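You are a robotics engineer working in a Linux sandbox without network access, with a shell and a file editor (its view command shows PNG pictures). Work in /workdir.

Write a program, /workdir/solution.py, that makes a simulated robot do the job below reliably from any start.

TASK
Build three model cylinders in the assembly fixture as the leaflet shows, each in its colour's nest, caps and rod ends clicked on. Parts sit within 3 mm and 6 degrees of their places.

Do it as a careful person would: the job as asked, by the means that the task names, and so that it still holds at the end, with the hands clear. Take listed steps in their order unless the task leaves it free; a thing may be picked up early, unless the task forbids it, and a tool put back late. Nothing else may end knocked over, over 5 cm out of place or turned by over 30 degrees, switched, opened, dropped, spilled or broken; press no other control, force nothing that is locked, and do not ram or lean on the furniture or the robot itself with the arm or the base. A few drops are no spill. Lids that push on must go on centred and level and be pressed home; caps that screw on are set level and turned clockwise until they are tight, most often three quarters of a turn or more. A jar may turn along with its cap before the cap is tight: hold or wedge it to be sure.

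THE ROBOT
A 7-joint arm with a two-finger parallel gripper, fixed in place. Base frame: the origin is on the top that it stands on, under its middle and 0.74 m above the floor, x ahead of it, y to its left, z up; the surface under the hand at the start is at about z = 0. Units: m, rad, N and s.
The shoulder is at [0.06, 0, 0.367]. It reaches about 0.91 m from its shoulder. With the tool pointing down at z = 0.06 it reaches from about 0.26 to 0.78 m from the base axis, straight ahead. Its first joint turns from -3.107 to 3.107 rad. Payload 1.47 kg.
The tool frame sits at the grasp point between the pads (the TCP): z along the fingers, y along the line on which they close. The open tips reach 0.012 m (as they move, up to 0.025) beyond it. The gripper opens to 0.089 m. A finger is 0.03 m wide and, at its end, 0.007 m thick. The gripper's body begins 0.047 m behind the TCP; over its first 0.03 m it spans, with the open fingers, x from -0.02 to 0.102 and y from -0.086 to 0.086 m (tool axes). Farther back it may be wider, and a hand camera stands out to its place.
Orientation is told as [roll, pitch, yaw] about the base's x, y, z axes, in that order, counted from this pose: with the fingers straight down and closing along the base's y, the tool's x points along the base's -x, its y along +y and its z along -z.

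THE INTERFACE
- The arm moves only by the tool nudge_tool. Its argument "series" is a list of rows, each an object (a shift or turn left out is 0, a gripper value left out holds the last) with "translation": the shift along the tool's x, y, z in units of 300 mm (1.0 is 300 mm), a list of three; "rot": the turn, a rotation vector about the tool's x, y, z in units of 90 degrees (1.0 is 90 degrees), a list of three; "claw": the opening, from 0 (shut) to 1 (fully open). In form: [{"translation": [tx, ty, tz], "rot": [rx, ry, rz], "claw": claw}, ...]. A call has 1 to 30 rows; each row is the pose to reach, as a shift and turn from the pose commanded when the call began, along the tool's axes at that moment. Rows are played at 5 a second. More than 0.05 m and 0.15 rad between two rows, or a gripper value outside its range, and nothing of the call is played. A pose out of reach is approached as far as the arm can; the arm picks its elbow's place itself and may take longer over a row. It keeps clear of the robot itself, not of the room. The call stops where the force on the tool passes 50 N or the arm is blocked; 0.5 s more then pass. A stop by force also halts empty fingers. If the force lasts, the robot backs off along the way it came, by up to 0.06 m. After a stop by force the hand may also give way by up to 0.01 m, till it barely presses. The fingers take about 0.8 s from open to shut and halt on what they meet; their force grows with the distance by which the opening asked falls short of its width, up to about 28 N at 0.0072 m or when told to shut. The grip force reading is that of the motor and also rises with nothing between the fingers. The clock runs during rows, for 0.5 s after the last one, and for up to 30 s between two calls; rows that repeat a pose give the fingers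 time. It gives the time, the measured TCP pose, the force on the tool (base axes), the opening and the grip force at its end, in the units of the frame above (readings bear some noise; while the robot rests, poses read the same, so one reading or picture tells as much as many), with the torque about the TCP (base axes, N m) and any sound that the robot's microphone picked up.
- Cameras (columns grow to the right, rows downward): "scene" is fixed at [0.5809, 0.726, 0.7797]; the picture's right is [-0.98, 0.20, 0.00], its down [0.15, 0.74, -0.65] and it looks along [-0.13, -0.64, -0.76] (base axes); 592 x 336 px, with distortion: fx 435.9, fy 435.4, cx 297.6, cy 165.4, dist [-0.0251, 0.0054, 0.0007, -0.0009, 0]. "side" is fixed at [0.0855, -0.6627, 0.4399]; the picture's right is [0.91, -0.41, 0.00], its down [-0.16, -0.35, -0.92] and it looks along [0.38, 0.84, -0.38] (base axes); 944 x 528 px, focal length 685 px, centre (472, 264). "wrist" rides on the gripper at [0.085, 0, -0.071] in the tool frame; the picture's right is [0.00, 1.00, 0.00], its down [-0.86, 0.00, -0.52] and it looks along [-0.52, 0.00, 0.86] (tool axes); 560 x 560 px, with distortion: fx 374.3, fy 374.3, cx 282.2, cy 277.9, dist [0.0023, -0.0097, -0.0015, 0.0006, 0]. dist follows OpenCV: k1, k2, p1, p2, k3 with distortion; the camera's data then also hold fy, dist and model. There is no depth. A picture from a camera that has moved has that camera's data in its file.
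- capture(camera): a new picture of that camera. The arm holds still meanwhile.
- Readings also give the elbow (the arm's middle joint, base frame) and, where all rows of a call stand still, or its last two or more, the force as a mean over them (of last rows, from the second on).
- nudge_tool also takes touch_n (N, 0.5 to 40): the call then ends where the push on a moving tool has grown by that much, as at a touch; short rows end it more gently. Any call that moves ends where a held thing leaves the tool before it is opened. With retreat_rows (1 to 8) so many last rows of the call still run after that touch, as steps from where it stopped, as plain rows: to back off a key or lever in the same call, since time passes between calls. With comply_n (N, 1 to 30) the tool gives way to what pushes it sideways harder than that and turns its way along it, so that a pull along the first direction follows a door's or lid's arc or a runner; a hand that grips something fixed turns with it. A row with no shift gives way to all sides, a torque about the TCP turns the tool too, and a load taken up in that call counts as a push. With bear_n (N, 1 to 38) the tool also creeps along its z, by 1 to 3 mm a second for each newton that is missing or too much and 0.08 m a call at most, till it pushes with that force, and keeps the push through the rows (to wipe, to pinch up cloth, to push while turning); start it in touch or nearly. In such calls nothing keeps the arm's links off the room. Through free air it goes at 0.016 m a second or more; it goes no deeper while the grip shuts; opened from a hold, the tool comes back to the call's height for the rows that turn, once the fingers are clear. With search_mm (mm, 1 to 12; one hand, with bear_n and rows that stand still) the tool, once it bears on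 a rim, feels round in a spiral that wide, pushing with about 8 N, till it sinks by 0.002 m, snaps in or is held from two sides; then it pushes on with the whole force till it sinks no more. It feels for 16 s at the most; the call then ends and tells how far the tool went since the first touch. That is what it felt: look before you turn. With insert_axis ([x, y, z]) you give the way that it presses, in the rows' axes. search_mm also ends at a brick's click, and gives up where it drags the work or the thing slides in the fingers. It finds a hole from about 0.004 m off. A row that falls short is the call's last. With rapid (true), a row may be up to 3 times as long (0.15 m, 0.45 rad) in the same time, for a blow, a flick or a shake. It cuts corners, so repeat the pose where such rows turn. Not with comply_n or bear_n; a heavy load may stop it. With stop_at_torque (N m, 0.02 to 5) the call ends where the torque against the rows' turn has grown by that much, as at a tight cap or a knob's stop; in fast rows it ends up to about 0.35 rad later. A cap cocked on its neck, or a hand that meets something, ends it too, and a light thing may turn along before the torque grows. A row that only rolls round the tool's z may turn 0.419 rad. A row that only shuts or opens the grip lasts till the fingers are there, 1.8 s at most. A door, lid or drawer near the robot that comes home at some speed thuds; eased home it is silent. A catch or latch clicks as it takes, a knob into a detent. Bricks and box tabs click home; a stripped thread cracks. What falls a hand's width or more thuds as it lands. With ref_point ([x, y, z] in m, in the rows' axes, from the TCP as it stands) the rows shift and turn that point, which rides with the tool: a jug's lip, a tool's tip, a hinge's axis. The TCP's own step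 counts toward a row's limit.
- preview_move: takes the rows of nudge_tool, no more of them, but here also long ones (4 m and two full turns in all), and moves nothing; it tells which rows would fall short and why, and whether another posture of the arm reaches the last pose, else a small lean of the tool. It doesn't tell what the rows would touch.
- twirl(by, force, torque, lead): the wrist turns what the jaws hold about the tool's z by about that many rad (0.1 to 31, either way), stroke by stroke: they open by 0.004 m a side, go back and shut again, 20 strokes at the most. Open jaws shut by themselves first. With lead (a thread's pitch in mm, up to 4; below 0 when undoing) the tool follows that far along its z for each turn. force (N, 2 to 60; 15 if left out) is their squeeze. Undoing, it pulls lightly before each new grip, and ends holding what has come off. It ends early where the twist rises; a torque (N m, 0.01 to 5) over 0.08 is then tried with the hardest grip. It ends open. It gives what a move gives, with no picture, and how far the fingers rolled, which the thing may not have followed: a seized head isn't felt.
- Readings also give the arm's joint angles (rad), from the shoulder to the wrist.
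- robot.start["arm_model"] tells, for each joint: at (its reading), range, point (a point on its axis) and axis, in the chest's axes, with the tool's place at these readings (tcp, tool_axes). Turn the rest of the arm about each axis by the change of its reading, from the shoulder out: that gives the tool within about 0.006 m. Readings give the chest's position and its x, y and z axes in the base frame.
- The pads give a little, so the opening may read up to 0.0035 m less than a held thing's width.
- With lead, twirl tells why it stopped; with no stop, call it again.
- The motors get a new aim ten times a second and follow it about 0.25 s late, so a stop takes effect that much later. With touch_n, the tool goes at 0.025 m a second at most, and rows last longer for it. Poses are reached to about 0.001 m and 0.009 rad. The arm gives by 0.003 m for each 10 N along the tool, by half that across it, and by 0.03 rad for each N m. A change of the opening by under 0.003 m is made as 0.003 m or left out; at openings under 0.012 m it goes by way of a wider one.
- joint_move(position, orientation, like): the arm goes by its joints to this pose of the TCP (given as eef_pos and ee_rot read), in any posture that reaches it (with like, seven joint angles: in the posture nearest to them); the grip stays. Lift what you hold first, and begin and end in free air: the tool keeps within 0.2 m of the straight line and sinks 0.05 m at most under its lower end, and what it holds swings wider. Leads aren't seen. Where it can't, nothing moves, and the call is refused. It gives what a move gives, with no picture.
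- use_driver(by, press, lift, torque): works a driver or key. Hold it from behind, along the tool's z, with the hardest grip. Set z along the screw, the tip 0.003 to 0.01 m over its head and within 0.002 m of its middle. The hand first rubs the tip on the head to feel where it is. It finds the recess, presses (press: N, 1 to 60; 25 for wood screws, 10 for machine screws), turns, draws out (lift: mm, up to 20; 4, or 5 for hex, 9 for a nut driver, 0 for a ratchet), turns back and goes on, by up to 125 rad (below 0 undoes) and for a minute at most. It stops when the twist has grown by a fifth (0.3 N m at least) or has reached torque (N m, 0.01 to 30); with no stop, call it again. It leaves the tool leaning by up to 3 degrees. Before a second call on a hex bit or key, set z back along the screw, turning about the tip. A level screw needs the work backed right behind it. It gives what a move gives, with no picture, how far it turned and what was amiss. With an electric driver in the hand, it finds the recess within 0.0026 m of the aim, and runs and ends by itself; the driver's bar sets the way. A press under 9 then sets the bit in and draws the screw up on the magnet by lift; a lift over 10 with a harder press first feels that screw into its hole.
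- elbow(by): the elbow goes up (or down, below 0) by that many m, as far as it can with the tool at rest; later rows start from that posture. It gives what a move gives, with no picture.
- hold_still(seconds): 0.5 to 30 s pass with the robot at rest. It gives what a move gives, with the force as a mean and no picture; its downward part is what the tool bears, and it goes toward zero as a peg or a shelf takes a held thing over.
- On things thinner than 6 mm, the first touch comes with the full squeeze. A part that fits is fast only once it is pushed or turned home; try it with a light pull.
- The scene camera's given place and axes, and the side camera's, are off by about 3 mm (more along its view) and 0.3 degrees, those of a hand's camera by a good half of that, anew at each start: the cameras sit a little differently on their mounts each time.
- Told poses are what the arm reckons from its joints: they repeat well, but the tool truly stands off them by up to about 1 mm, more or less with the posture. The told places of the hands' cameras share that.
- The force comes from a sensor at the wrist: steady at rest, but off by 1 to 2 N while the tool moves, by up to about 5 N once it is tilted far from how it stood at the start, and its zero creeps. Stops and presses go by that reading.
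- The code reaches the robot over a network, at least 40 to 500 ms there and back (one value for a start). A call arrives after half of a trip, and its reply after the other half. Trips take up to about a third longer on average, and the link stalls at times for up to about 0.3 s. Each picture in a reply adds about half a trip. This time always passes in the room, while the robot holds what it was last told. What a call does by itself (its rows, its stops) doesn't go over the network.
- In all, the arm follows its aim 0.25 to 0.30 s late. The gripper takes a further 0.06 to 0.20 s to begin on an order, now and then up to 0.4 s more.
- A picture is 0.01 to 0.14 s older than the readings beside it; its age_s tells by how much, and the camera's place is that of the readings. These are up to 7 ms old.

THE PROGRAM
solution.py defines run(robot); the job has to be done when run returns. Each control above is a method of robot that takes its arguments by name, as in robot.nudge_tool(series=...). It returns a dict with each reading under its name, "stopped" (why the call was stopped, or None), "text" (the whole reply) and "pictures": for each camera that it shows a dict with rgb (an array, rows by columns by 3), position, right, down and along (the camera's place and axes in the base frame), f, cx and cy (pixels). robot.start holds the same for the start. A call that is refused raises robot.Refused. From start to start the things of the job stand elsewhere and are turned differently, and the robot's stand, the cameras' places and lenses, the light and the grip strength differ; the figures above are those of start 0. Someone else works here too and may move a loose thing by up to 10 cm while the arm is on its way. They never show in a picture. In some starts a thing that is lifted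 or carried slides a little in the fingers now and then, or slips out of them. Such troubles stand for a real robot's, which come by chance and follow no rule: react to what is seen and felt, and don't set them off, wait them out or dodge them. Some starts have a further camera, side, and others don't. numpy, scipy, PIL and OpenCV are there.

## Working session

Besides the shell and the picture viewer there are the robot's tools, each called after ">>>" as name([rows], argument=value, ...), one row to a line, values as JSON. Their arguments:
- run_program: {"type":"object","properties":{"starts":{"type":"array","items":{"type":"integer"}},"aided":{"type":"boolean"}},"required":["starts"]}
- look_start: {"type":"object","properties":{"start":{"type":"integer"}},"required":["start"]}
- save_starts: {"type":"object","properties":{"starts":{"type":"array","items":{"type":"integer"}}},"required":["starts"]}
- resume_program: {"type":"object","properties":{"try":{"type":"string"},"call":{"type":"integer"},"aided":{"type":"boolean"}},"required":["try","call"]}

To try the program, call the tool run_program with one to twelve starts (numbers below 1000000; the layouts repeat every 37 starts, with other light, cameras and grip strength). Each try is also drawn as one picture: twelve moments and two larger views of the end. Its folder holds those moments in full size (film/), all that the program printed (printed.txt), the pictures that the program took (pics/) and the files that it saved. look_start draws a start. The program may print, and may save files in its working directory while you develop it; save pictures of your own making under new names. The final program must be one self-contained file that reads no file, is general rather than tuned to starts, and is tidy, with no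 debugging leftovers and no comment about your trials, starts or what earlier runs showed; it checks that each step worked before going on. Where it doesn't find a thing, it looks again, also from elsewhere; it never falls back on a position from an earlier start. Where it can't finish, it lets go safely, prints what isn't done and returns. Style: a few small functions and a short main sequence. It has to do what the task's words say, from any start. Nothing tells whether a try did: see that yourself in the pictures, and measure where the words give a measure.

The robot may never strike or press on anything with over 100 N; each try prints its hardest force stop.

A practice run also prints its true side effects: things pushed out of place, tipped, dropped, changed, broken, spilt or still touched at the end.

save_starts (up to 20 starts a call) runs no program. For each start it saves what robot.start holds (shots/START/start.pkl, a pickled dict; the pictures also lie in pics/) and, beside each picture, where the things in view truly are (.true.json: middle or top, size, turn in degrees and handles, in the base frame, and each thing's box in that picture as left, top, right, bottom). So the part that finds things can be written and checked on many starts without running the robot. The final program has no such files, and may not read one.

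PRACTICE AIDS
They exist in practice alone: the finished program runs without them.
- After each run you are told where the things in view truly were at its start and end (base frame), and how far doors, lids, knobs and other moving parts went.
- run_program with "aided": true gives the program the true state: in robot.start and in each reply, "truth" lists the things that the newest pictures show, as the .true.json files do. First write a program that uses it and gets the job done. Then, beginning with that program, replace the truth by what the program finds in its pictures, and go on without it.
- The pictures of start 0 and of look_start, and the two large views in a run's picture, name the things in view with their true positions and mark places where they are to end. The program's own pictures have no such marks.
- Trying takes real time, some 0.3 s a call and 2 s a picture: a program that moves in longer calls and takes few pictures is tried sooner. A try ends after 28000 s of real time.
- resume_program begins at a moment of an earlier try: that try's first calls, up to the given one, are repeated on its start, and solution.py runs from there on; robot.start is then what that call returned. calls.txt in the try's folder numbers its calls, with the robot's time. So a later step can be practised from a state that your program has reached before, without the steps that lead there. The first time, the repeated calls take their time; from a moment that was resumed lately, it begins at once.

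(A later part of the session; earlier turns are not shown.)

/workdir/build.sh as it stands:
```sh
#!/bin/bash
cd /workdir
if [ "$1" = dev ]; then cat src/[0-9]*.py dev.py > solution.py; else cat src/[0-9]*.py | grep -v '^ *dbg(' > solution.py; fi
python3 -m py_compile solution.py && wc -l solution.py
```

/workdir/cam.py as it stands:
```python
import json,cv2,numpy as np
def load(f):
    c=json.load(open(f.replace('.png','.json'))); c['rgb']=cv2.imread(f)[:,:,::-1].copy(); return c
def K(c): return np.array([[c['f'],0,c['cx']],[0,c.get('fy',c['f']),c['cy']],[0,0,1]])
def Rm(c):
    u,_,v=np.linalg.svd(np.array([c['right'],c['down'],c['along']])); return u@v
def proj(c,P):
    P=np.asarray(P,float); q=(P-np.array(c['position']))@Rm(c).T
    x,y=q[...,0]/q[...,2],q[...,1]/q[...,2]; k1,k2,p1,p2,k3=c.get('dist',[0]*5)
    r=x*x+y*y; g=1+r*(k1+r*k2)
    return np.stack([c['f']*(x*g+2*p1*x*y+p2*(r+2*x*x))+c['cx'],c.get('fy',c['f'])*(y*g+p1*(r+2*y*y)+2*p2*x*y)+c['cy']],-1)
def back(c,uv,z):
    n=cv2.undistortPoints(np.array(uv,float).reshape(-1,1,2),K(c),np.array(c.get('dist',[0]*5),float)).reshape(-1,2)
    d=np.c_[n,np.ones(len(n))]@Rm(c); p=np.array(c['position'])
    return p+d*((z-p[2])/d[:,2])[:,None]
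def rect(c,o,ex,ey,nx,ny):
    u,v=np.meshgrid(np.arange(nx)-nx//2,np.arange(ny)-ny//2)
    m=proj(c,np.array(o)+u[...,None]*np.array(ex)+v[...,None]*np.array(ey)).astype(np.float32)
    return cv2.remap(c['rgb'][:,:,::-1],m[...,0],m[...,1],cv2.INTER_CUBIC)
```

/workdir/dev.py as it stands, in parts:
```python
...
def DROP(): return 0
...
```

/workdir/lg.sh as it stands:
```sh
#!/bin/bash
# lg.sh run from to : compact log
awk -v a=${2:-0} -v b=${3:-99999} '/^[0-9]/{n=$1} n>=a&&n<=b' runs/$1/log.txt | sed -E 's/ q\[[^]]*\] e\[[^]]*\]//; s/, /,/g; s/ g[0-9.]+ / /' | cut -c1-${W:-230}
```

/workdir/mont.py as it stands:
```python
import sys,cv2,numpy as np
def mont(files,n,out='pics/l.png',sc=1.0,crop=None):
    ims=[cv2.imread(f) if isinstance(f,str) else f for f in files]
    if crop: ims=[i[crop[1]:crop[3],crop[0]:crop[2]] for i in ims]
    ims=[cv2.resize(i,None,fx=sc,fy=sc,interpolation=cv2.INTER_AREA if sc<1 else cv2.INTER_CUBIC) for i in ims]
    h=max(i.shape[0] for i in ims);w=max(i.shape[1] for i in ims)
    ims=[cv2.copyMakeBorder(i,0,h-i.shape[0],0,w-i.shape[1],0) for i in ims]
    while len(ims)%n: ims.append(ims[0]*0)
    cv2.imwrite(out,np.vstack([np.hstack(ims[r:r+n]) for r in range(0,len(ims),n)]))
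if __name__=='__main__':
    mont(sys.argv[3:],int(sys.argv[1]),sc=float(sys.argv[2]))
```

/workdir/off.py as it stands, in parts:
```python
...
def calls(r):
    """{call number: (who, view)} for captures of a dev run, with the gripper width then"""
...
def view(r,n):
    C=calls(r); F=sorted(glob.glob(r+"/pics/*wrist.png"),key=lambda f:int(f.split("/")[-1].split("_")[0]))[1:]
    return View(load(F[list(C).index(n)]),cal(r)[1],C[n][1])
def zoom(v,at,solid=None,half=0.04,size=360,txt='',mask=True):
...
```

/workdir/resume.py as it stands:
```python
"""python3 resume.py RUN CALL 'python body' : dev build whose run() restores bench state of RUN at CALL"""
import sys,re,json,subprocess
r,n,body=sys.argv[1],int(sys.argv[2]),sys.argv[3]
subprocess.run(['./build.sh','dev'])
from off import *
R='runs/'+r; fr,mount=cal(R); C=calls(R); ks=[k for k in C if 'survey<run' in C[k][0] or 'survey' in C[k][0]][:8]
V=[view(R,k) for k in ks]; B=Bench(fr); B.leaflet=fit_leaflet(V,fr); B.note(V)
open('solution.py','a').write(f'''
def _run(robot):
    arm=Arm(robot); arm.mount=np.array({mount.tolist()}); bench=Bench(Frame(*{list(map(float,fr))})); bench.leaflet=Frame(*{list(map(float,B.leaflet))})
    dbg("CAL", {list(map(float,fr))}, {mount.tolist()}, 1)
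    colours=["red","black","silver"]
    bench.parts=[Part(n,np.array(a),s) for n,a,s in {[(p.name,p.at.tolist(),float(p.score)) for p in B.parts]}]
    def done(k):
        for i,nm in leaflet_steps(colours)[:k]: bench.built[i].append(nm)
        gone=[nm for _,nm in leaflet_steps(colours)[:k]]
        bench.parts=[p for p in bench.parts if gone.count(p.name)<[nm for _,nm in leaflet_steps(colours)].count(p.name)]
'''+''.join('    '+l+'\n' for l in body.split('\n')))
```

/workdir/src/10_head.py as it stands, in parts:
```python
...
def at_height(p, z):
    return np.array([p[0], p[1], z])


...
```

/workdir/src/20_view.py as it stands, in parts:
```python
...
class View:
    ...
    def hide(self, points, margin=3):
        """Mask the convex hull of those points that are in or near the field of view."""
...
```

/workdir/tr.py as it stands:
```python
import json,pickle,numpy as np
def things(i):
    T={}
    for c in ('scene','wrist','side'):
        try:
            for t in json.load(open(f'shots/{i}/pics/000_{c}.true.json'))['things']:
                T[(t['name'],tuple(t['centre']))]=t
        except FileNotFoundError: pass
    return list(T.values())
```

```bash
cd /workdir; cat > t16.py <<'E'
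from off import *
import sys
def cases(r):
    L=open(r+'/log.txt').read().split('\n'); out=[]
    for i,l in enumerate(L):
        m=re.match(r'## DROPPED ([a-z ]+) (\[.*\])',l)
        if m:
            ns=[];T=None
            for x in L[i+1:]:
                if re.match(r'\d+ capture',x): 
                    if len(ns)==4: break
                    ns.append(int(x.split()[0]))
                if x.startswith('#T'): T=json.loads(x[3:])
            out.append((m[1],np.array(json.loads(m[2])),ns,T))
    return out
if __name__=='__main__':
    r='runs/'+sys.argv[1]; ims=[]
    for name,here,ns,T in cases(r):
        v=view(r,ns[0]); ims.append(zoom(v,at_height(here,0.02),half=0.1,size=380,txt=name,mask=False))
        print(name,here,[(t[1],t[2]) for t in T or [] if name in t[0]])
    while len(ims)%5: ims.append(0*ims[0])
    cv2.imwrite('pics/l.png',np.vstack([np.hstack(ims[i:i+5]) for i in range(0,len(ims),5)]))
E
python3 - <<'E'
s=open('/workdir/off.py').read()
s=s.replace('''key=lambda f:int(f.split("/")[-1].split("_")[0]))[1:]''','''key=lambda f:int(f.split("/")[-1].split("_")[0]))[-len(C):]''')
open('/workdir/off.py','w').write(s)
E
python3 t16.py 020_start10; grep INJECT runs/020_start10/log.txt | grep -v '##' | tr '\n' ' '
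```

```text
spring [0.5716 0.1681 0.0978] [([0.331, -0.119, 0.006], 0), ([0.671, 0.281, 0.006], 0), ([0.585, 0.152, 0.022], 0)]
spring [0.5489 0.1027 0.0846] [([0.331, -0.119, 0.006], 0), ([0.564, 0.092, 0.006], 0), ([0.585, 0.152, 0.022], 0)]
spring [0.4575 0.0727 0.0974] [([0.452, 0.06, 0.039], 20), ([0.564, 0.092, 0.006], 0), ([0.585, 0.152, 0.022], 0)]
cap [0.5605 0.1603 0.0955] [([0.351, 0.227, 0.006], 0), ([0.457, -0.05, 0.006], 0), ([0.558, 0.102, 0.019], 12)]
cap [0.51   0.1259 0.0968] [([0.498, 0.149, 0.033], 52), ([0.457, -0.05, 0.006], 0), ([0.558, 0.102, 0.019], 12)]
cap [ 0.4868 -0.034   0.0522] [([0.498, 0.149, 0.033], 52), ([0.462, -0.048, 0.006], 0), ([0.558, 0.102, 0.019], 12)]
rod end [0.5345 0.1996 0.0857] [([0.505, 0.229, 0.009], 180), ([0.293, 0.034, 0.009], 0), ([0.5, 0.04, 0.009], 0)]
rod end [0.5168 0.1198 0.0998] [([0.505, 0.229, 0.009], 180), ([0.293, 0.034, 0.009], 0), ([0.519, 0.092, 0.025], 92)]
rod end [0.4462 0.0821 0.0993] [([0.505, 0.229, 0.009], 180), ([0.435, 0.096, 0.025], 0), ([0.519, 0.092, 0.025], 92)]
8 INJECT d=0.033 25 INJECT d=0.057 42 INJECT d=0.013 59 INJECT d=0.057 76 INJECT d=0.022 93 INJECT d=0.028 110 INJECT d=0.051 127 INJECT d=0.028 144 INJECT d=0.035 
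```

View /workdir/pics/l.png

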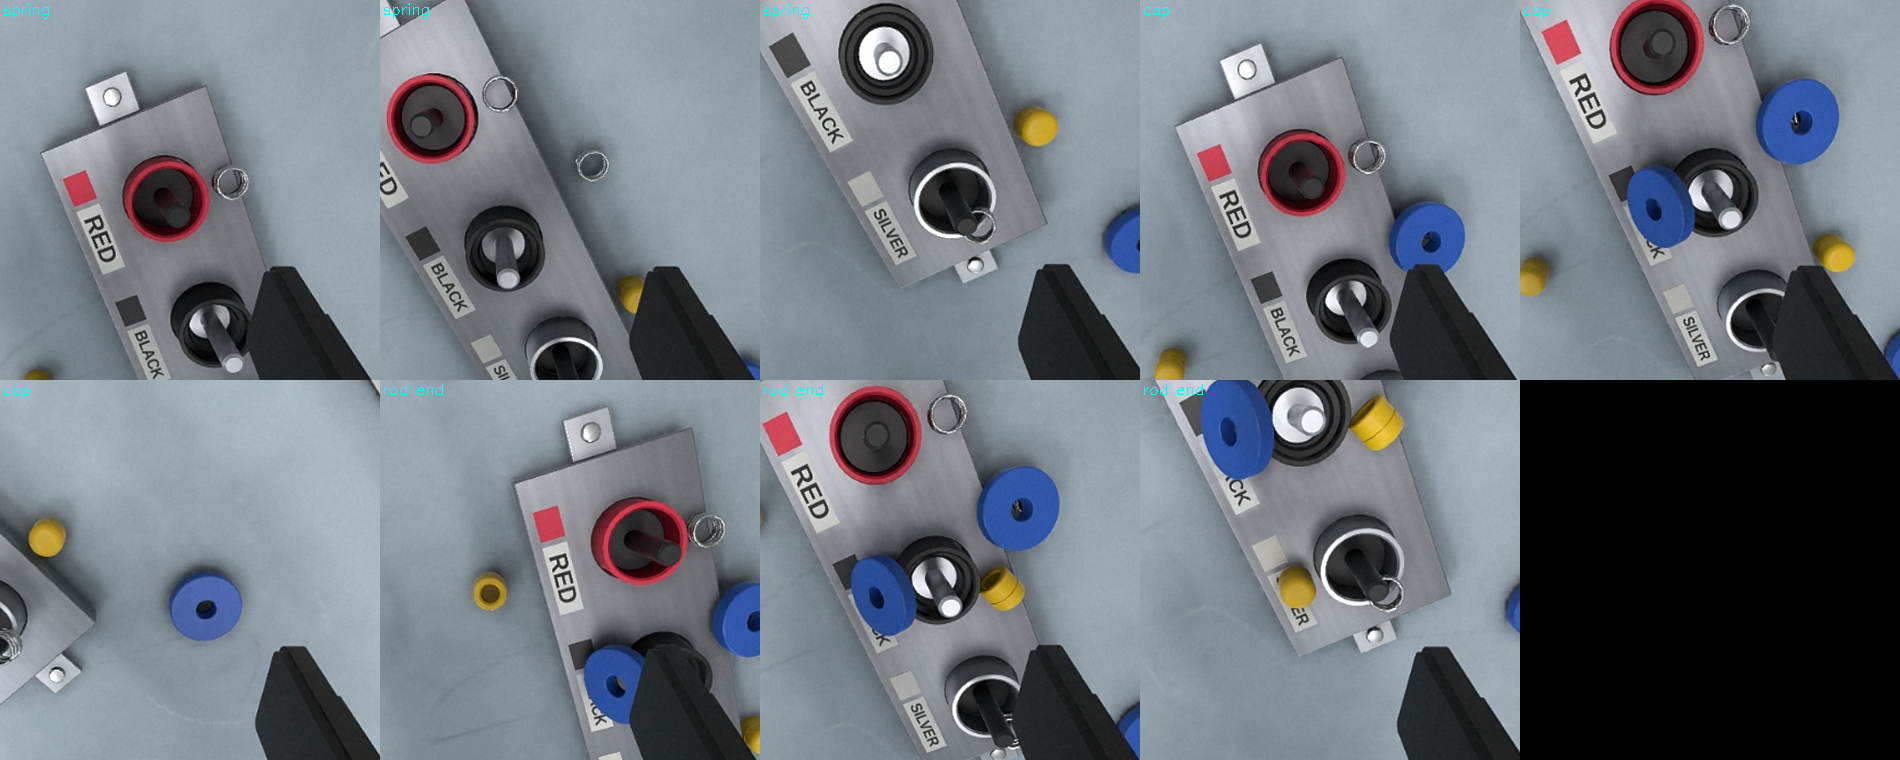

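```bash
cd /workdir; python3 resume.py 019_start3 70 "$(cat /tmp/body.txt)
done(3)
drops(leaflet_steps(colours)[3:6],0.01,0.05)"; W=120 ./lg.sh 019_start3 69 70
```

```text
983 solution.py
69 t139.5 nudge move<let_go<insert  p[0.5243,0.2222,0.1151] r[0.0,0.006,-1.566] F[-0.3,-0.3,-0.4] w0.0516 
70 capture #23 look<is_seated<build_in {'camera': 'wrist'} taken
## seated silver housing [0.4205,-0.5138,0.0011] 0.8743 False
## plan large piston [0.3922,0.0863,0.0] 0.6982 (array([0.3922,0.0863,0.0529]),np.float64(0.01),0) 0.005
```

>>> resume_program(try="019_start3", call=70, aided=true)

```text
start 3: the program ran to its end; ended at 237 s after 56 calls; force stops 0; side effects: none; picture: runs/021_start3/film.png
truly, at the start (base frame, m): red housing middle [0.268, 0.341, 0.013], turned -16.0 degrees; large piston middle [0.152, 0.299, 0.024], turned 73.0 degrees; short spring middle [0.259, 0.289, 0.006], turned 152.0 degrees; black housing middle [0.12, 0.437, 0.013], turned 32.0 degrees; small piston middle [0.359, 0.296, 0.024], turned -130.0 degrees; short spring middle [0.601, 0.139, 0.006], turned -123.0 degrees; silver housing middle [0.253, 0.108, 0.013], turned 157.0 degrees; large piston middle [0.393, 0.087, 0.024], turned -111.0 degrees; short spring middle [0.352, 0.389, 0.006], turned -161.0 degrees; blue cap middle [0.634, 0.283, 0.006], turned -51.0 degrees; rod end middle [0.564, 0.293, 0.009], turned 82.0 degrees; blue cap middle [0.576, 0.014, 0.006], turned -155.0 degrees; rod end middle [0.729, 0.085, 0.009], turned -24.0 degrees; blue cap middle [0.469, 0.309, 0.006], turned -108.0 degrees; rod end middle [0.562, 0.386, 0.009], turned -96.0 degrees
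truly, at the end (base frame, m): red housing middle [0.376, 0.223, 0.022], turned -2.0 degrees; large piston middle [0.376, 0.224, 0.037], turned 87.0 degrees; short spring middle [0.259, 0.289, 0.006], turned 152.0 degrees; black housing middle [0.45, 0.223, 0.022], turned 39.0 degrees; small piston middle [0.381, 0.286, 0.009], turned -82.0 degrees; short spring middle [0.601, 0.139, 0.006], turned -123.0 degrees; silver housing middle [0.525, 0.223, 0.022], turned -142.0 degrees; large piston middle [0.53, 0.153, 0.024], turned -85.0 degrees; short spring middle [0.352, 0.389, 0.006], turned -161.0 degrees; blue cap middle [0.634, 0.283, 0.006], turned -51.0 degrees; rod end middle [0.564, 0.293, 0.009], turned 82.0 degrees; blue cap middle [0.576, 0.014, 0.006], turned -155.0 degrees; rod end middle [0.729, 0.085, 0.009], turned -24.0 degrees; blue cap middle [0.469, 0.309, 0.006], turned -108.0 degrees; rod end middle [0.562, 0.386, 0.009], turned -96.0 degrees; leaflet middle [0.45, 0.536, 0.133], turned 0.0 degrees
```

```bash
cd /workdir; python3 resume.py 019_start1 30 "$(cat /tmp/body.txt)
drops(leaflet_steps(colours)[0:6],0.015,0.06)"; W=120 ./lg.sh 019_start1 29 30
```

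```text
983 solution.py
29 t49.1 nudge move<look_from<survey  p[0.3404,0.1315,0.2802] r[0.002,-0.133,-2.707] F[-0.1,-0.4,-0.2] w0.0889 
30 capture #14 look<look_from<survey {'camera': 'wrist'} taken
## plan red housing [0.6138,0.0656,0.0] 0.8837 (array([0.6138,0.0656,0.0339]),np.float64(0.01),0) 0.005
```

>>> resume_program(try="019_start1", call=30, aided=true)

```text
start 1: the program ran to its end; ended at 302 s after 128 calls; force stops 0; side effects: none; picture: runs/022_start1/film.png
truly, at the start (base frame, m): red housing middle [0.614, 0.066, 0.013], turned -5.0 degrees; large piston middle [0.49, 0.2, 0.024], turned -111.0 degrees; short spring middle [0.731, 0.239, 0.006], turned 37.0 degrees; black housing middle [0.646, 0.452, 0.013], turned -15.0 degrees; small piston middle [0.673, 0.294, 0.024], turned 167.0 degrees; short spring middle [0.491, -0.026, 0.006], turned -51.0 degrees; silver housing middle [0.674, 0.111, 0.013], turned -137.0 degrees; large piston middle [0.559, 0.017, 0.024], turned -48.0 degrees; short spring middle [0.392, 0.241, 0.006], turned 69.0 degrees; blue cap middle [0.346, 0.072, 0.006], turned 36.0 degrees; rod end middle [0.514, -0.114, 0.009], turned -178.0 degrees; blue cap middle [0.351, 0.157, 0.006], turned 129.0 degrees; rod end middle [0.359, -0.21, 0.009], turned 151.0 degrees; blue cap middle [0.417, -0.111, 0.006], turned -151.0 degrees; rod end middle [0.304, -0.06, 0.009], turned -132.0 degrees; leaflet middle [0.722, -0.093, 0.133], turned -133.0 degrees
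truly, at the end (base frame, m): red housing middle [0.522, 0.051, 0.02], turned -40.0 degrees; large piston middle [0.529, 0.143, 0.033], turned -163.0 degrees; short spring middle [0.731, 0.239, 0.006], turned 37.0 degrees; black housing middle [0.44, 0.153, 0.02], turned -100.0 degrees; small piston middle [0.467, 0.091, 0.021], turned 73.0 degrees; short spring middle [0.491, -0.026, 0.006], turned -51.0 degrees; silver housing middle [0.422, 0.037, 0.022], turned 179.0 degrees; large piston middle [0.487, -0.019, 0.016], turned -144.0 degrees; short spring middle [0.392, 0.241, 0.006], turned 69.0 degrees; blue cap middle [0.346, 0.072, 0.006], turned 36.0 degrees; rod end middle [0.514, -0.114, 0.009], turned -178.0 degrees; blue cap middle [0.351, 0.157, 0.006], turned 129.0 degrees; rod end middle [0.359, -0.21, 0.009], turned 151.0 degrees; blue cap middle [0.417, -0.111, 0.006], turned -151.0 degrees; rod end middle [0.304, -0.06, 0.009], turned -132.0 degrees; leaflet middle [0.722, -0.093, 0.133], turned -133.0 degrees
```

```bash
cd /workdir; python3 t16.py 021_start3; cp pics/l.png pics/l1.png; python3 t16.py 022_start1; python3 -c "
import cv2,numpy as np
a=cv2.imread('/workdir/pics/l1.png');b=cv2.imread('/workdir/pics/l.png');b[380:,380:4*380]=a[:,:3*380];cv2.imwrite('/workdir/pics/l.png',b)"
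```

```text
large piston [0.3749 0.2228 0.0947] [([0.376, 0.224, 0.037], 0), ([0.393, 0.087, 0.024], 0)]
small piston [0.4366 0.2492 0.0926] [([0.381, 0.286, 0.009], 100)]
large piston [0.5246 0.2224 0.0951] [([0.376, 0.224, 0.037], 0), ([0.53, 0.153, 0.024], 0)]
red housing [0.5406 0.1317 0.0598] [([0.568, 0.106, 0.021], 35)]
black housing [0.4607 0.1218 0.0595] [([0.44, 0.153, 0.02], 28)]
silver housing [0.4277 0.0407 0.0622] [([0.422, 0.037, 0.022], 0)]
large piston [0.5298 0.143  0.0705] [([0.529, 0.143, 0.033], 0), ([0.559, 0.017, 0.024], 0)]
small piston [0.4755 0.0894 0.075 ] [([0.467, 0.091, 0.021], 91)]
large piston [0.4232 0.0375 0.0775] [([0.529, 0.143, 0.033], 0), ([0.487, -0.019, 0.016], 90)]
```

View /workdir/pics/l.png

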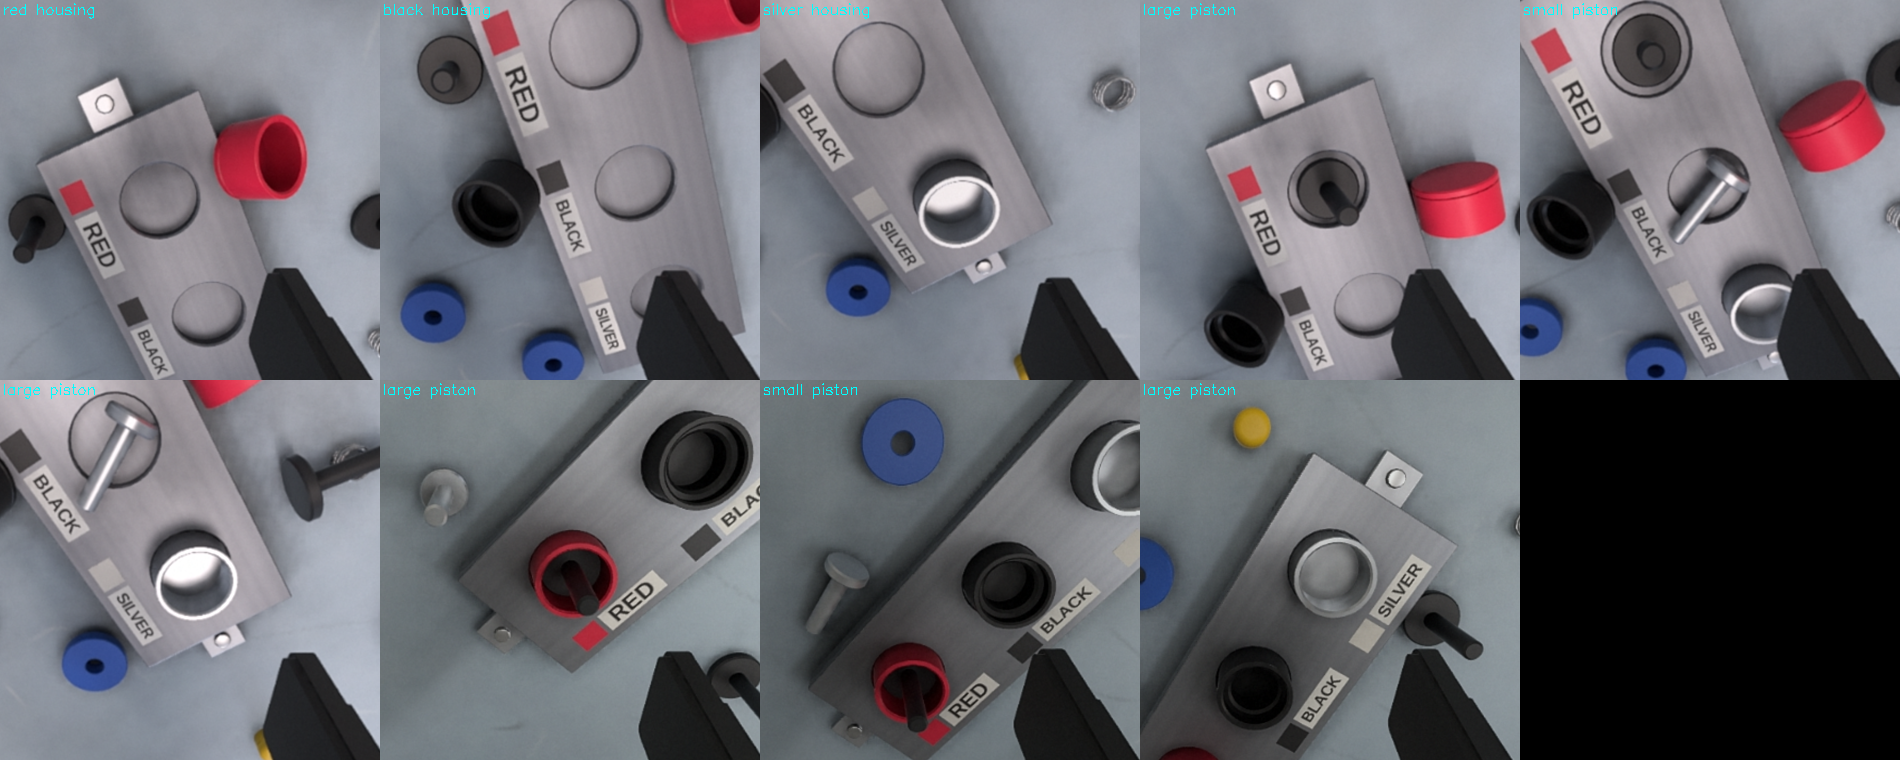

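```bash
cd /workdir; cat > t17.py <<'E'
from t16 import *
ims=[]
for r,k,at,h in (('020_start10',8,[0.519,0.092,0.025],0.02),('022_start1',5,[0.487,-0.019,0.016],0.035),('022_start1',5,[0.467,0.091,0.021],0.035)):
    c=cases('runs/'+r)[k]
    for n in c[2]: ims.append(zoom(view('runs/'+r,n),np.array(at),half=h,size=300,mask=False))
for n in (130,132,134): ims.append(zoom(view('runs/015_start3',n if n<134 else 131+2*0+0) if False else view('runs/015_start3',[k for k in calls('runs/015_start3') if k>128][(n-130)//2]),np.array([0.411,0.159,0.008]),half=0.02,size=300,mask=False))
ims+= [zoom(view('runs/020_start10',n),np.array([0.505,0.229,0.009]),half=0.02,size=300,mask=False) for n in cases('runs/020_start10')[6][2][:3]]
cv2.imwrite('pics/l.png',np.vstack([np.hstack(ims[i:i+6]) for i in range(0,18,6)]))
E
python3 t17.py
```

```text
(no output)
```

View /workdir/pics/l.png

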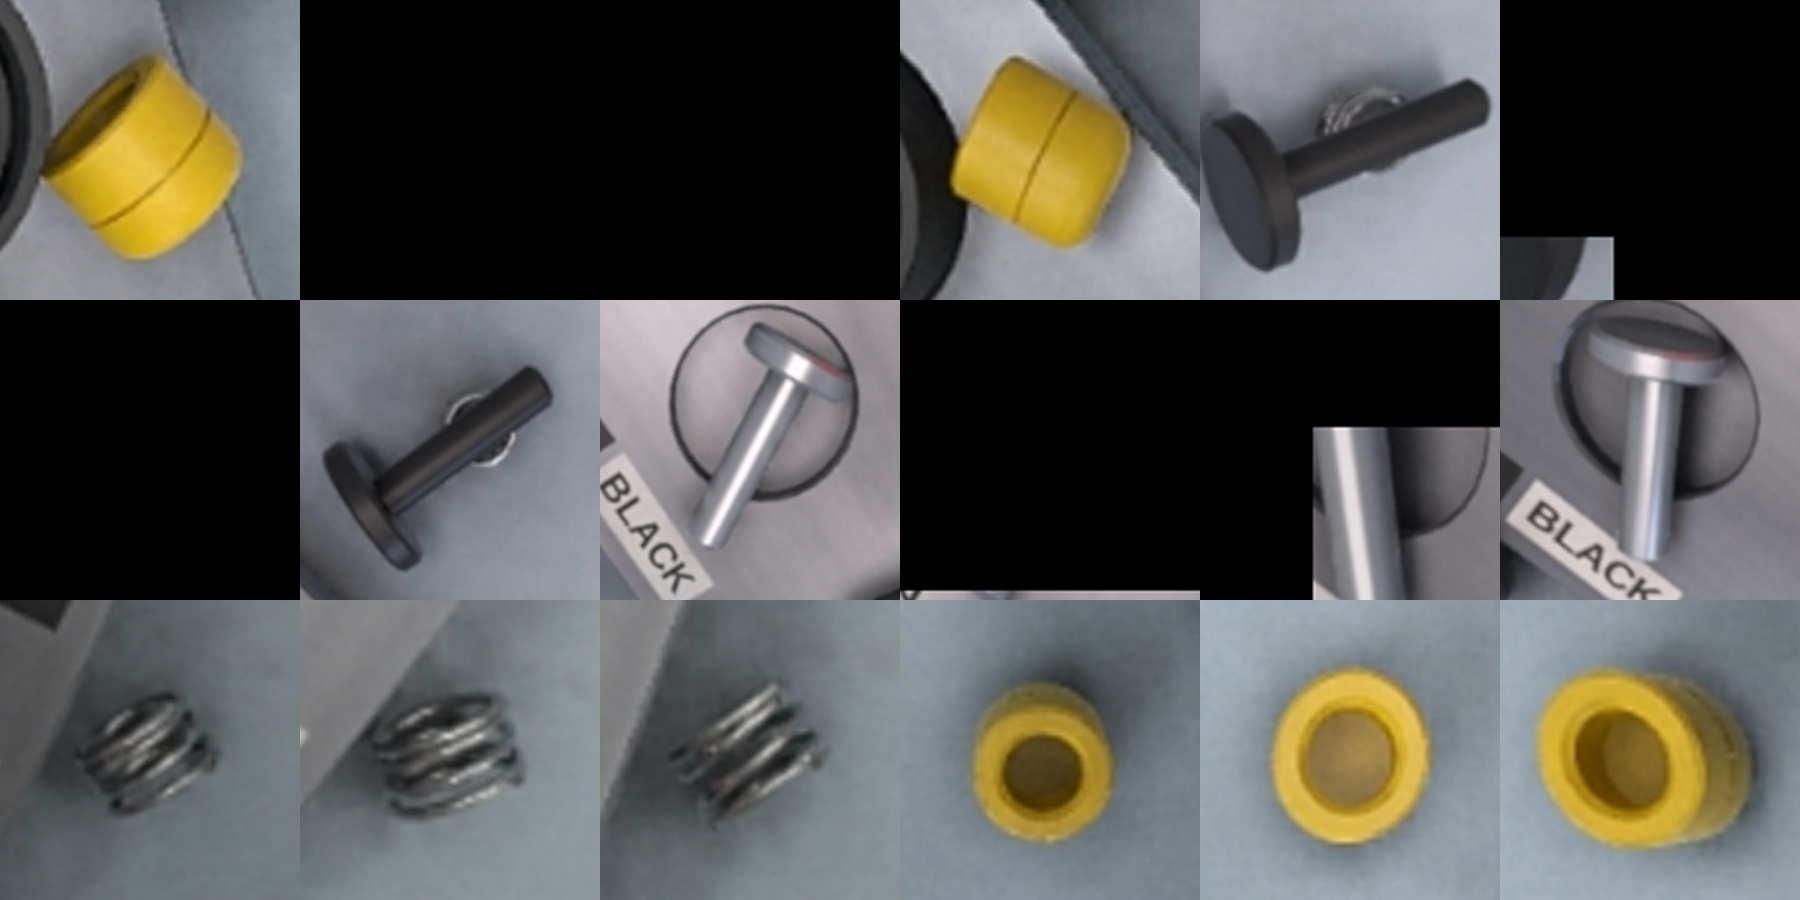

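```bash
cd /workdir; ls; cat build.sh; wc -l src/*; cat src/10_head.py src/20_view.py src/30_fixture.py
```

```text
__pycache__
base.py
build.sh
cam.py
dev.py
lg.sh
mont.py
off.py
pics
resume.py
runs
shots
sm.py
solution.py
src
start0
t1.py
t10.py
t11.py
t12.py
t13.py
t14.py
t15.py
t16.py
t17.py
t2.py
t3.py
t4.py
t5.py
t6.py
t6b.py
t7.py
t8.py
t9.py
tr.py
vis.py
#!/bin/bash
cd /workdir
if [ "$1" = dev ]; then cat src/[0-9]*.py dev.py > solution.py; else cat src/[0-9]*.py | grep -v '^ *dbg(' > solution.py; fi
python3 -m py_compile solution.py && wc -l solution.py
  135 src/10_head.py
   85 src/20_view.py
   56 src/30_fixture.py
  137 src/40_parts.py
   82 src/50_bench.py
   99 src/60_arm.py
   96 src/70_plan.py
   68 src/80_look.py
  183 src/90_job.py
  941 total
"""Builds three model cylinders in the assembly fixture, step by step as the leaflet shows."""
import itertools
from collections import namedtuple

import cv2
import numpy as np
from scipy.ndimage import maximum_filter1d
from scipy.optimize import least_squares
from scipy.spatial import cKDTree
from scipy.spatial.transform import Rotation

UP = np.array([0.0, 0.0, 1.0])

# The robot. Boxes are (low corner, high corner).
SHOULDER = np.array([0.06, 0.0, 0.367])
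OPEN = 0.0888
CAMERA = np.array([0.085, 0.0, -0.071])
CAMERA_AXES = np.array([[0, 1, 0], [-0.857, 0, -0.5153], [-0.5153, 0, 0.857]])
PLATE = ((-0.14, -0.14, 0.068), (0.141, 0.211, 0.101))
HAND = [((-0.025, -0.05, -0.08), (0.025, 0.05, -0.047)), ((-0.042, -0.05, -0.2), (0.042, 0.05, -0.072)),
        ((0.0, -0.035, -0.13), (0.107, 0.035, -0.06)), ((-0.068, -0.035, -0.17), (0.0, 0.035, -0.085)),
        ((-0.07, -0.07, -0.33), (0.07, 0.07, -0.19))]
HALF_PAD = 0.0155

# The fixture, in its own frame: x along the nests, y away from the labels, origin under the middle nest.
NEST_X = (-0.075, 0.0, 0.075)
TOP = 0.0162
SWATCHES = [((x - 0.028, -0.0455, TOP), (x - 0.012, -0.0325, TOP)) for x in NEST_X]
LABELS = [((x - 0.009, -0.0455, TOP), (x + 0.029, -0.0325, TOP)) for x in NEST_X]
FIXTURE = [((-0.12, -0.051, 0), (0.12, 0.039, TOP)), ((-0.138, -0.017, 0), (0.138, 0.005, 0.008))]
WORK_AREA = ((-0.41, -0.27, 0), (0.41, 0.26, 0))

# The leaflet on its easel, in its own frame: origin under the middle of its lower edge.
LEAFLET = np.array([[x, y, z] for x in (-0.21, 0.21) for y, z in ((0, 0), (0.19, 0.265), (0.19, 0))])

# The parts. A solid is a list of (radius, bottom, top), its main body first. `shade` bounds the brightness
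# against the bench, `grip` is the width, bottom and top of the place to hold, `seat` the foot's built-in height.
Kind = namedtuple("Kind", "hue shade solid grip seat")
SHELL = ((0.0198, 0.002, 0.025), (0.0172, 0.025, 0.025))
LARGE_PISTON = ((0.0164, 0.003, 0.0055), (0.005, 0.006, 0.047))
SMALL_PISTON = ((0.0119, 0.005, 0.006), (0.0045, 0.006, 0.048))
COIL = ((0.008, 0.0005, 0.0105),)
KINDS = {
    "red housing": Kind("red", (0, 9), SHELL, (0.04, 0.010, 0.025), 0.009),
    "black housing": Kind("grey", (0, 0.55), SHELL, (0.04, 0.010, 0.025), 0.009),
    "silver housing": Kind("grey", (0.55, 9), SHELL, (0.04, 0.010, 0.025), 0.009),
    "large piston": Kind("grey", (0, 0.6), LARGE_PISTON, (0.01, 0.028, 0.046), 0.013),
    "small piston": Kind("grey", (0.75, 9), SMALL_PISTON, (0.01, 0.028, 0.046), 0.013),
    "spring": Kind("grey", (0.4, 0.92), COIL, (0.016, 0.002, 0.011), 0.019),
    "cap": Kind("blue", (0, 9), ((0.02, 0.004, 0.011), (0.006, 0.011, 0.011)), (0.04, 0.005, 0.011), 0.031),
    "rod end": Kind("yellow", (0, 9), ((0.009, 0, 0.015),), (0.018, 0.003, 0.015), 0.0525),
}
Part = namedtuple("Part", "name at score")


class Trouble(Exception):
    """A step can't be done."""


# ---------------------------------------------------------------- geometry

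def unit(v):
    return v / np.maximum(np.linalg.norm(v, axis=-1, keepdims=True), 1e-12)


def wrap(angle):
    return (angle + np.pi) % (2 * np.pi) - np.pi


def flat(angle):
    return np.array([np.cos(angle), np.sin(angle), 0.0])


def about_z(angle):
    return np.array([flat(angle), flat(angle + np.pi / 2), UP]).T


def at_height(p, z):
    return np.array([p[0], p[1], z])


def bearing(p):
    return np.arctan2(p[1] - SHOULDER[1], p[0] - SHOULDER[0])


def span(p):
    return np.hypot(p[0] - SHOULDER[0], p[1] - SHOULDER[1])


def tool_axes(heading, tilt=0.0):
    """The tool with its camera toward `heading` and its fingers leaning that way by `tilt`."""
    c, s = np.cos(tilt), np.sin(tilt)
    return about_z(heading) @ np.array([[c, 0, s], [0, -1, 0], [s, 0, -c]])


def tip_length(width):
    """How far the finger tips reach beyond the TCP: they swing on 55 mm links."""
    return np.sqrt(0.055 ** 2 - (width / 2 - 0.009) ** 2) - 0.030


def finger_boxes(width):
    """Tips, shanks and knuckles of both fingers, in the tool frame."""
    y, z = width / 2, tip_length(width)
    one = [((-0.0155, y, z - 0.02), (0.0155, y + 0.0075, z)),
           ((-0.0155, y, z - 0.06), (0.0155, y + 0.0145, z - 0.018)),
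           ((-0.02, y, z - 0.085), (0.02, y + 0.042, z - 0.042))]
    return one + [((a[0], -b[1], a[2]), (b[0], -a[1], b[2])) for a, b in one]


def box_points(box, step=1.0):
    axes = [np.linspace(a, b, 1 + int(np.ceil((b - a) / step))) for a, b in zip(*box)]
    return np.stack(np.meshgrid(*axes, indexing="ij"), -1).reshape(-1, 3)


def box_distance(points, box):
    beyond = np.maximum(np.array(box[0]) - points, points - np.array(box[1]))
    return np.linalg.norm(np.maximum(beyond, 0), axis=-1) + np.minimum(beyond.max(-1), 0)


def circle(radius, z, count=40):
    """Points of a level circle and its tangents there."""
    a = np.arange(count) * 2 * np.pi / count
    return (np.c_[radius * np.cos(a), radius * np.sin(a), np.full(count, z)],
            np.c_[-np.sin(a), np.cos(a), np.zeros(count)])


class Frame(namedtuple("Frame", "x y yaw")):
    """A frame that lies on the table."""

    def to_base(self, points):
        return np.asarray(points) @ about_z(self.yaw).T + [self.x, self.y, 0]

    def from_base(self, points):
        return (np.asarray(points) - [self.x, self.y, 0]) @ about_z(self.yaw)


# ---------------------------------------------------------------- pictures

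class View:
    """A hand camera picture with its camera; `mount` corrects the told place and axes."""

    def __init__(self, picture, mount, width):
        self.rgb = np.asarray(picture["rgb"], np.float32)
        axes = np.array([picture["right"], picture["down"], picture["along"]])
        self.told = np.array(picture["position"], float), Rotation.from_matrix(axes).as_matrix()
        self.focal = np.array([picture["f"], picture.get("fy", picture["f"])])
        self.centre = np.array([picture["cx"], picture["cy"]])
        self.dist = np.array(picture.get("dist", np.zeros(5)), float)
        self.remount(mount)
        self.bench = np.median(self.rgb, (0, 1)) + 5
        self.free = np.zeros(self.rgb.shape[:2], np.uint8)
        self.free[2:-25, 2:-2] = 1
        self.tool = self.told[1].T @ CAMERA_AXES
        self.tcp = self.told[0] - self.tool @ CAMERA
        for box in finger_boxes(width):
            self.hide(self.tcp + box_points(box, 0.01) @ self.tool.T, 6)

    def remount(self, mount):
        position, axes = self.told
        self.eye = position + axes.T @ mount[:3]
        self.axes = Rotation.from_rotvec(mount[3:]).as_matrix() @ axes

    def project(self, points):
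        q = (points - self.eye) @ self.axes.T
        xy = np.clip(q[..., :2] / np.maximum(q[..., 2:], 1e-3), -1.5, 1.5)
        x, y, r2 = xy[..., 0], xy[..., 1], (xy ** 2).sum(-1)
        k1, k2, p1, p2 = self.dist[:4]
        gain = 1 + r2 * (k1 + r2 * k2)
        return np.stack([x * gain + 2 * p1 * x * y + p2 * (r2 + 2 * x * x),
                         y * gain + 2 * p2 * x * y + p1 * (r2 + 2 * y * y)], -1) * self.focal + self.centre

    def on_plane(self, pixel, z):
        ray = np.append((np.asarray(pixel) - self.centre) / self.focal, 1) @ self.axes
        return self.eye + ray * (z - self.eye[2]) / min(ray[2], -1e-3)

    def sample(self, pixels, image=None):
        image = self.rgb if image is None else image
        grid = pixels.reshape(-1, pixels.shape[-2], 2).astype(np.float32)
        return cv2.remap(image, grid, None, cv2.INTER_LINEAR).reshape(pixels.shape[:-1] + image.shape[2:])

    def colours(self, points):
        return self.sample(self.project(points))

    def sees(self, points):
        return self.sample(self.project(points), self.free) > 0

    def shows(self, points, share=1.0):
        return self.sees(points).mean() >= share and np.linalg.norm(points[0] - self.eye) < 0.55

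    def hide(self, points, margin=3):
        """Mask the convex hull of those points that are in or near the field of view."""
        q = (points - self.eye) @ self.axes.T
        points = points[abs(q[:, :2]).max(1) < 1.5 * q[:, 2]]
        if len(points):
            hull = cv2.convexHull(self.project(points).astype(np.int32))
            cv2.fillConvexPoly(self.free, hull, 0)
            cv2.polylines(self.free, [hull], True, 0, 2 * margin)

    def edges(self, points, tangents, reach):
        """The strongest edge within `reach` pixels of each point: its pixel, normal and weight."""
        pixels = self.project(points)
        along = unit(self.project(points + 1e-4 * tangents) - pixels)
        normal = along[:, ::-1] * [1, -1]
        steps = np.arange(-reach - 1.5, reach + 1.6, 0.5)
        lines = pixels[:, None] + steps[:, None] * normal[:, None]
        left, middle, right = (self.sample(lines + side * along[:, None]) for side in (-1.5, 0, 1.5))
        profile, steps = (left + middle + right) / 3, steps[2:-2]
        slope = (np.linalg.norm(profile[:, 4:] - profile[:, :-4], axis=2)
                 - np.linalg.norm(left - right, axis=2)[:, 2:-2])
        best = 1 + np.argmax((slope * np.exp(-0.5 * (steps / reach) ** 2))[:, 1:-1], 1)
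        a, b, c = (slope[np.arange(len(best)), best + k] for k in (-1, 0, 1))
        offset = steps[best] + np.clip(0.25 * (a - c) / np.minimum(a - 2 * b + c, -1e-3), -0.5, 0.5)
        found = pixels + offset[:, None] * normal
        free = (self.sample(pixels, self.free) > 0) & (self.sample(found, self.free) > 0)
        return found, normal, np.clip((b - 2) / 12, 0, 1) * free


def reddish(rgb):
    return rgb[..., 0] > 1.45 * rgb[..., 1:].max(-1) + 10


# ---------------------------------------------------------------- finding the fixture

def label_edges():
    points, tangents = [], []
    for box in SWATCHES + LABELS:
        corners = box_points(box)[[0, 1, 3, 2, 0]]
        for a, b in zip(corners, corners[1:]):
            share = np.linspace(0.12, 0.88, int(np.linalg.norm(b - a) / 0.0025))[:, None]
            points.append(a + share * (b - a))
            tangents.append(unit(b - a) + 0 * share)
    return np.vstack(points), np.vstack(tangents)


def fit_fixture(views, frame, mount, reaches):
    """Fit the fixture's place and the camera's mount to the label edges; also the share that agrees."""
    points, tangents = label_edges()
    leeway = np.repeat([0.002, 0.003], 3) * (1 if len(views) > 2 else 0.01)

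    def misses(x, matches):
        model = Frame(*x[:3]).to_base(points)
        for view, (found, normal, _) in zip(views, matches):
            view.remount(x[3:])
            yield ((view.project(model) - found) * normal).sum(1)

    def cost(x, matches):
        return np.concatenate([m * w for m, (_, _, w) in zip(misses(x, matches), matches)]
                              + [(x[3:] - mount) / leeway])

    x = np.r_[frame, mount]
    for reach in reaches:
        frame = Frame(*x[:3])
        matches = [v.edges(frame.to_base(points), tangents @ about_z(frame.yaw).T, reach) for v in views]
        x = least_squares(cost, x, args=(matches,), loss="cauchy", f_scale=reach / 3, x_scale=0.001).x
    agree = np.mean([(abs(m) < 0.8) * w for m, (_, _, w) in zip(misses(x, matches), matches)])
    return Frame(*x[:3]), x[3:], agree


def spot_fixture(view):
    """The fixture's frame, from its red swatch and the row of labels; None if it isn't in view."""
    strip = box_points(((-0.115, -0.05, TOP), (0.115, -0.028, TOP)), 0.003)
    strip = strip[np.all([box_distance(strip, box) > 0.001 for box in SWATCHES], 0)]
    white = np.any([box_distance(strip, box) < 1e-6 for box in LABELS], 0)
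    pattern, yaws = unit(white - white.mean()), np.radians(np.arange(0, 360, 2))
    _, _, stats, centres = cv2.connectedComponentsWithStats((reddish(view.rgb) * view.free).astype(np.uint8))
    guesses = []
    for centre, swatch in itertools.product(centres[1:][stats[1:, 4] > 15], SWATCHES):
        anchor, middle = view.on_plane(centre, TOP), np.mean(swatch, 0)
        frames = [Frame(*(anchor - about_z(yaw) @ middle)[:2], yaw) for yaw in yaws]
        grey = view.colours(np.array([f.to_base(strip) for f in frames])).mean(-1)
        likeness = unit(grey - grey.mean(1, keepdims=True)) @ pattern
        guesses.append((likeness.max(), frames[likeness.argmax()]))
    fits = [fit_fixture([view], frame, np.zeros(6), (3, 2, 2)) for _, frame in sorted(guesses)[-4:]]
    frame, _, agree = max(fits, key=lambda fit: fit[2], default=(None, None, 0))
    return frame if agree > 0.78 else None
```

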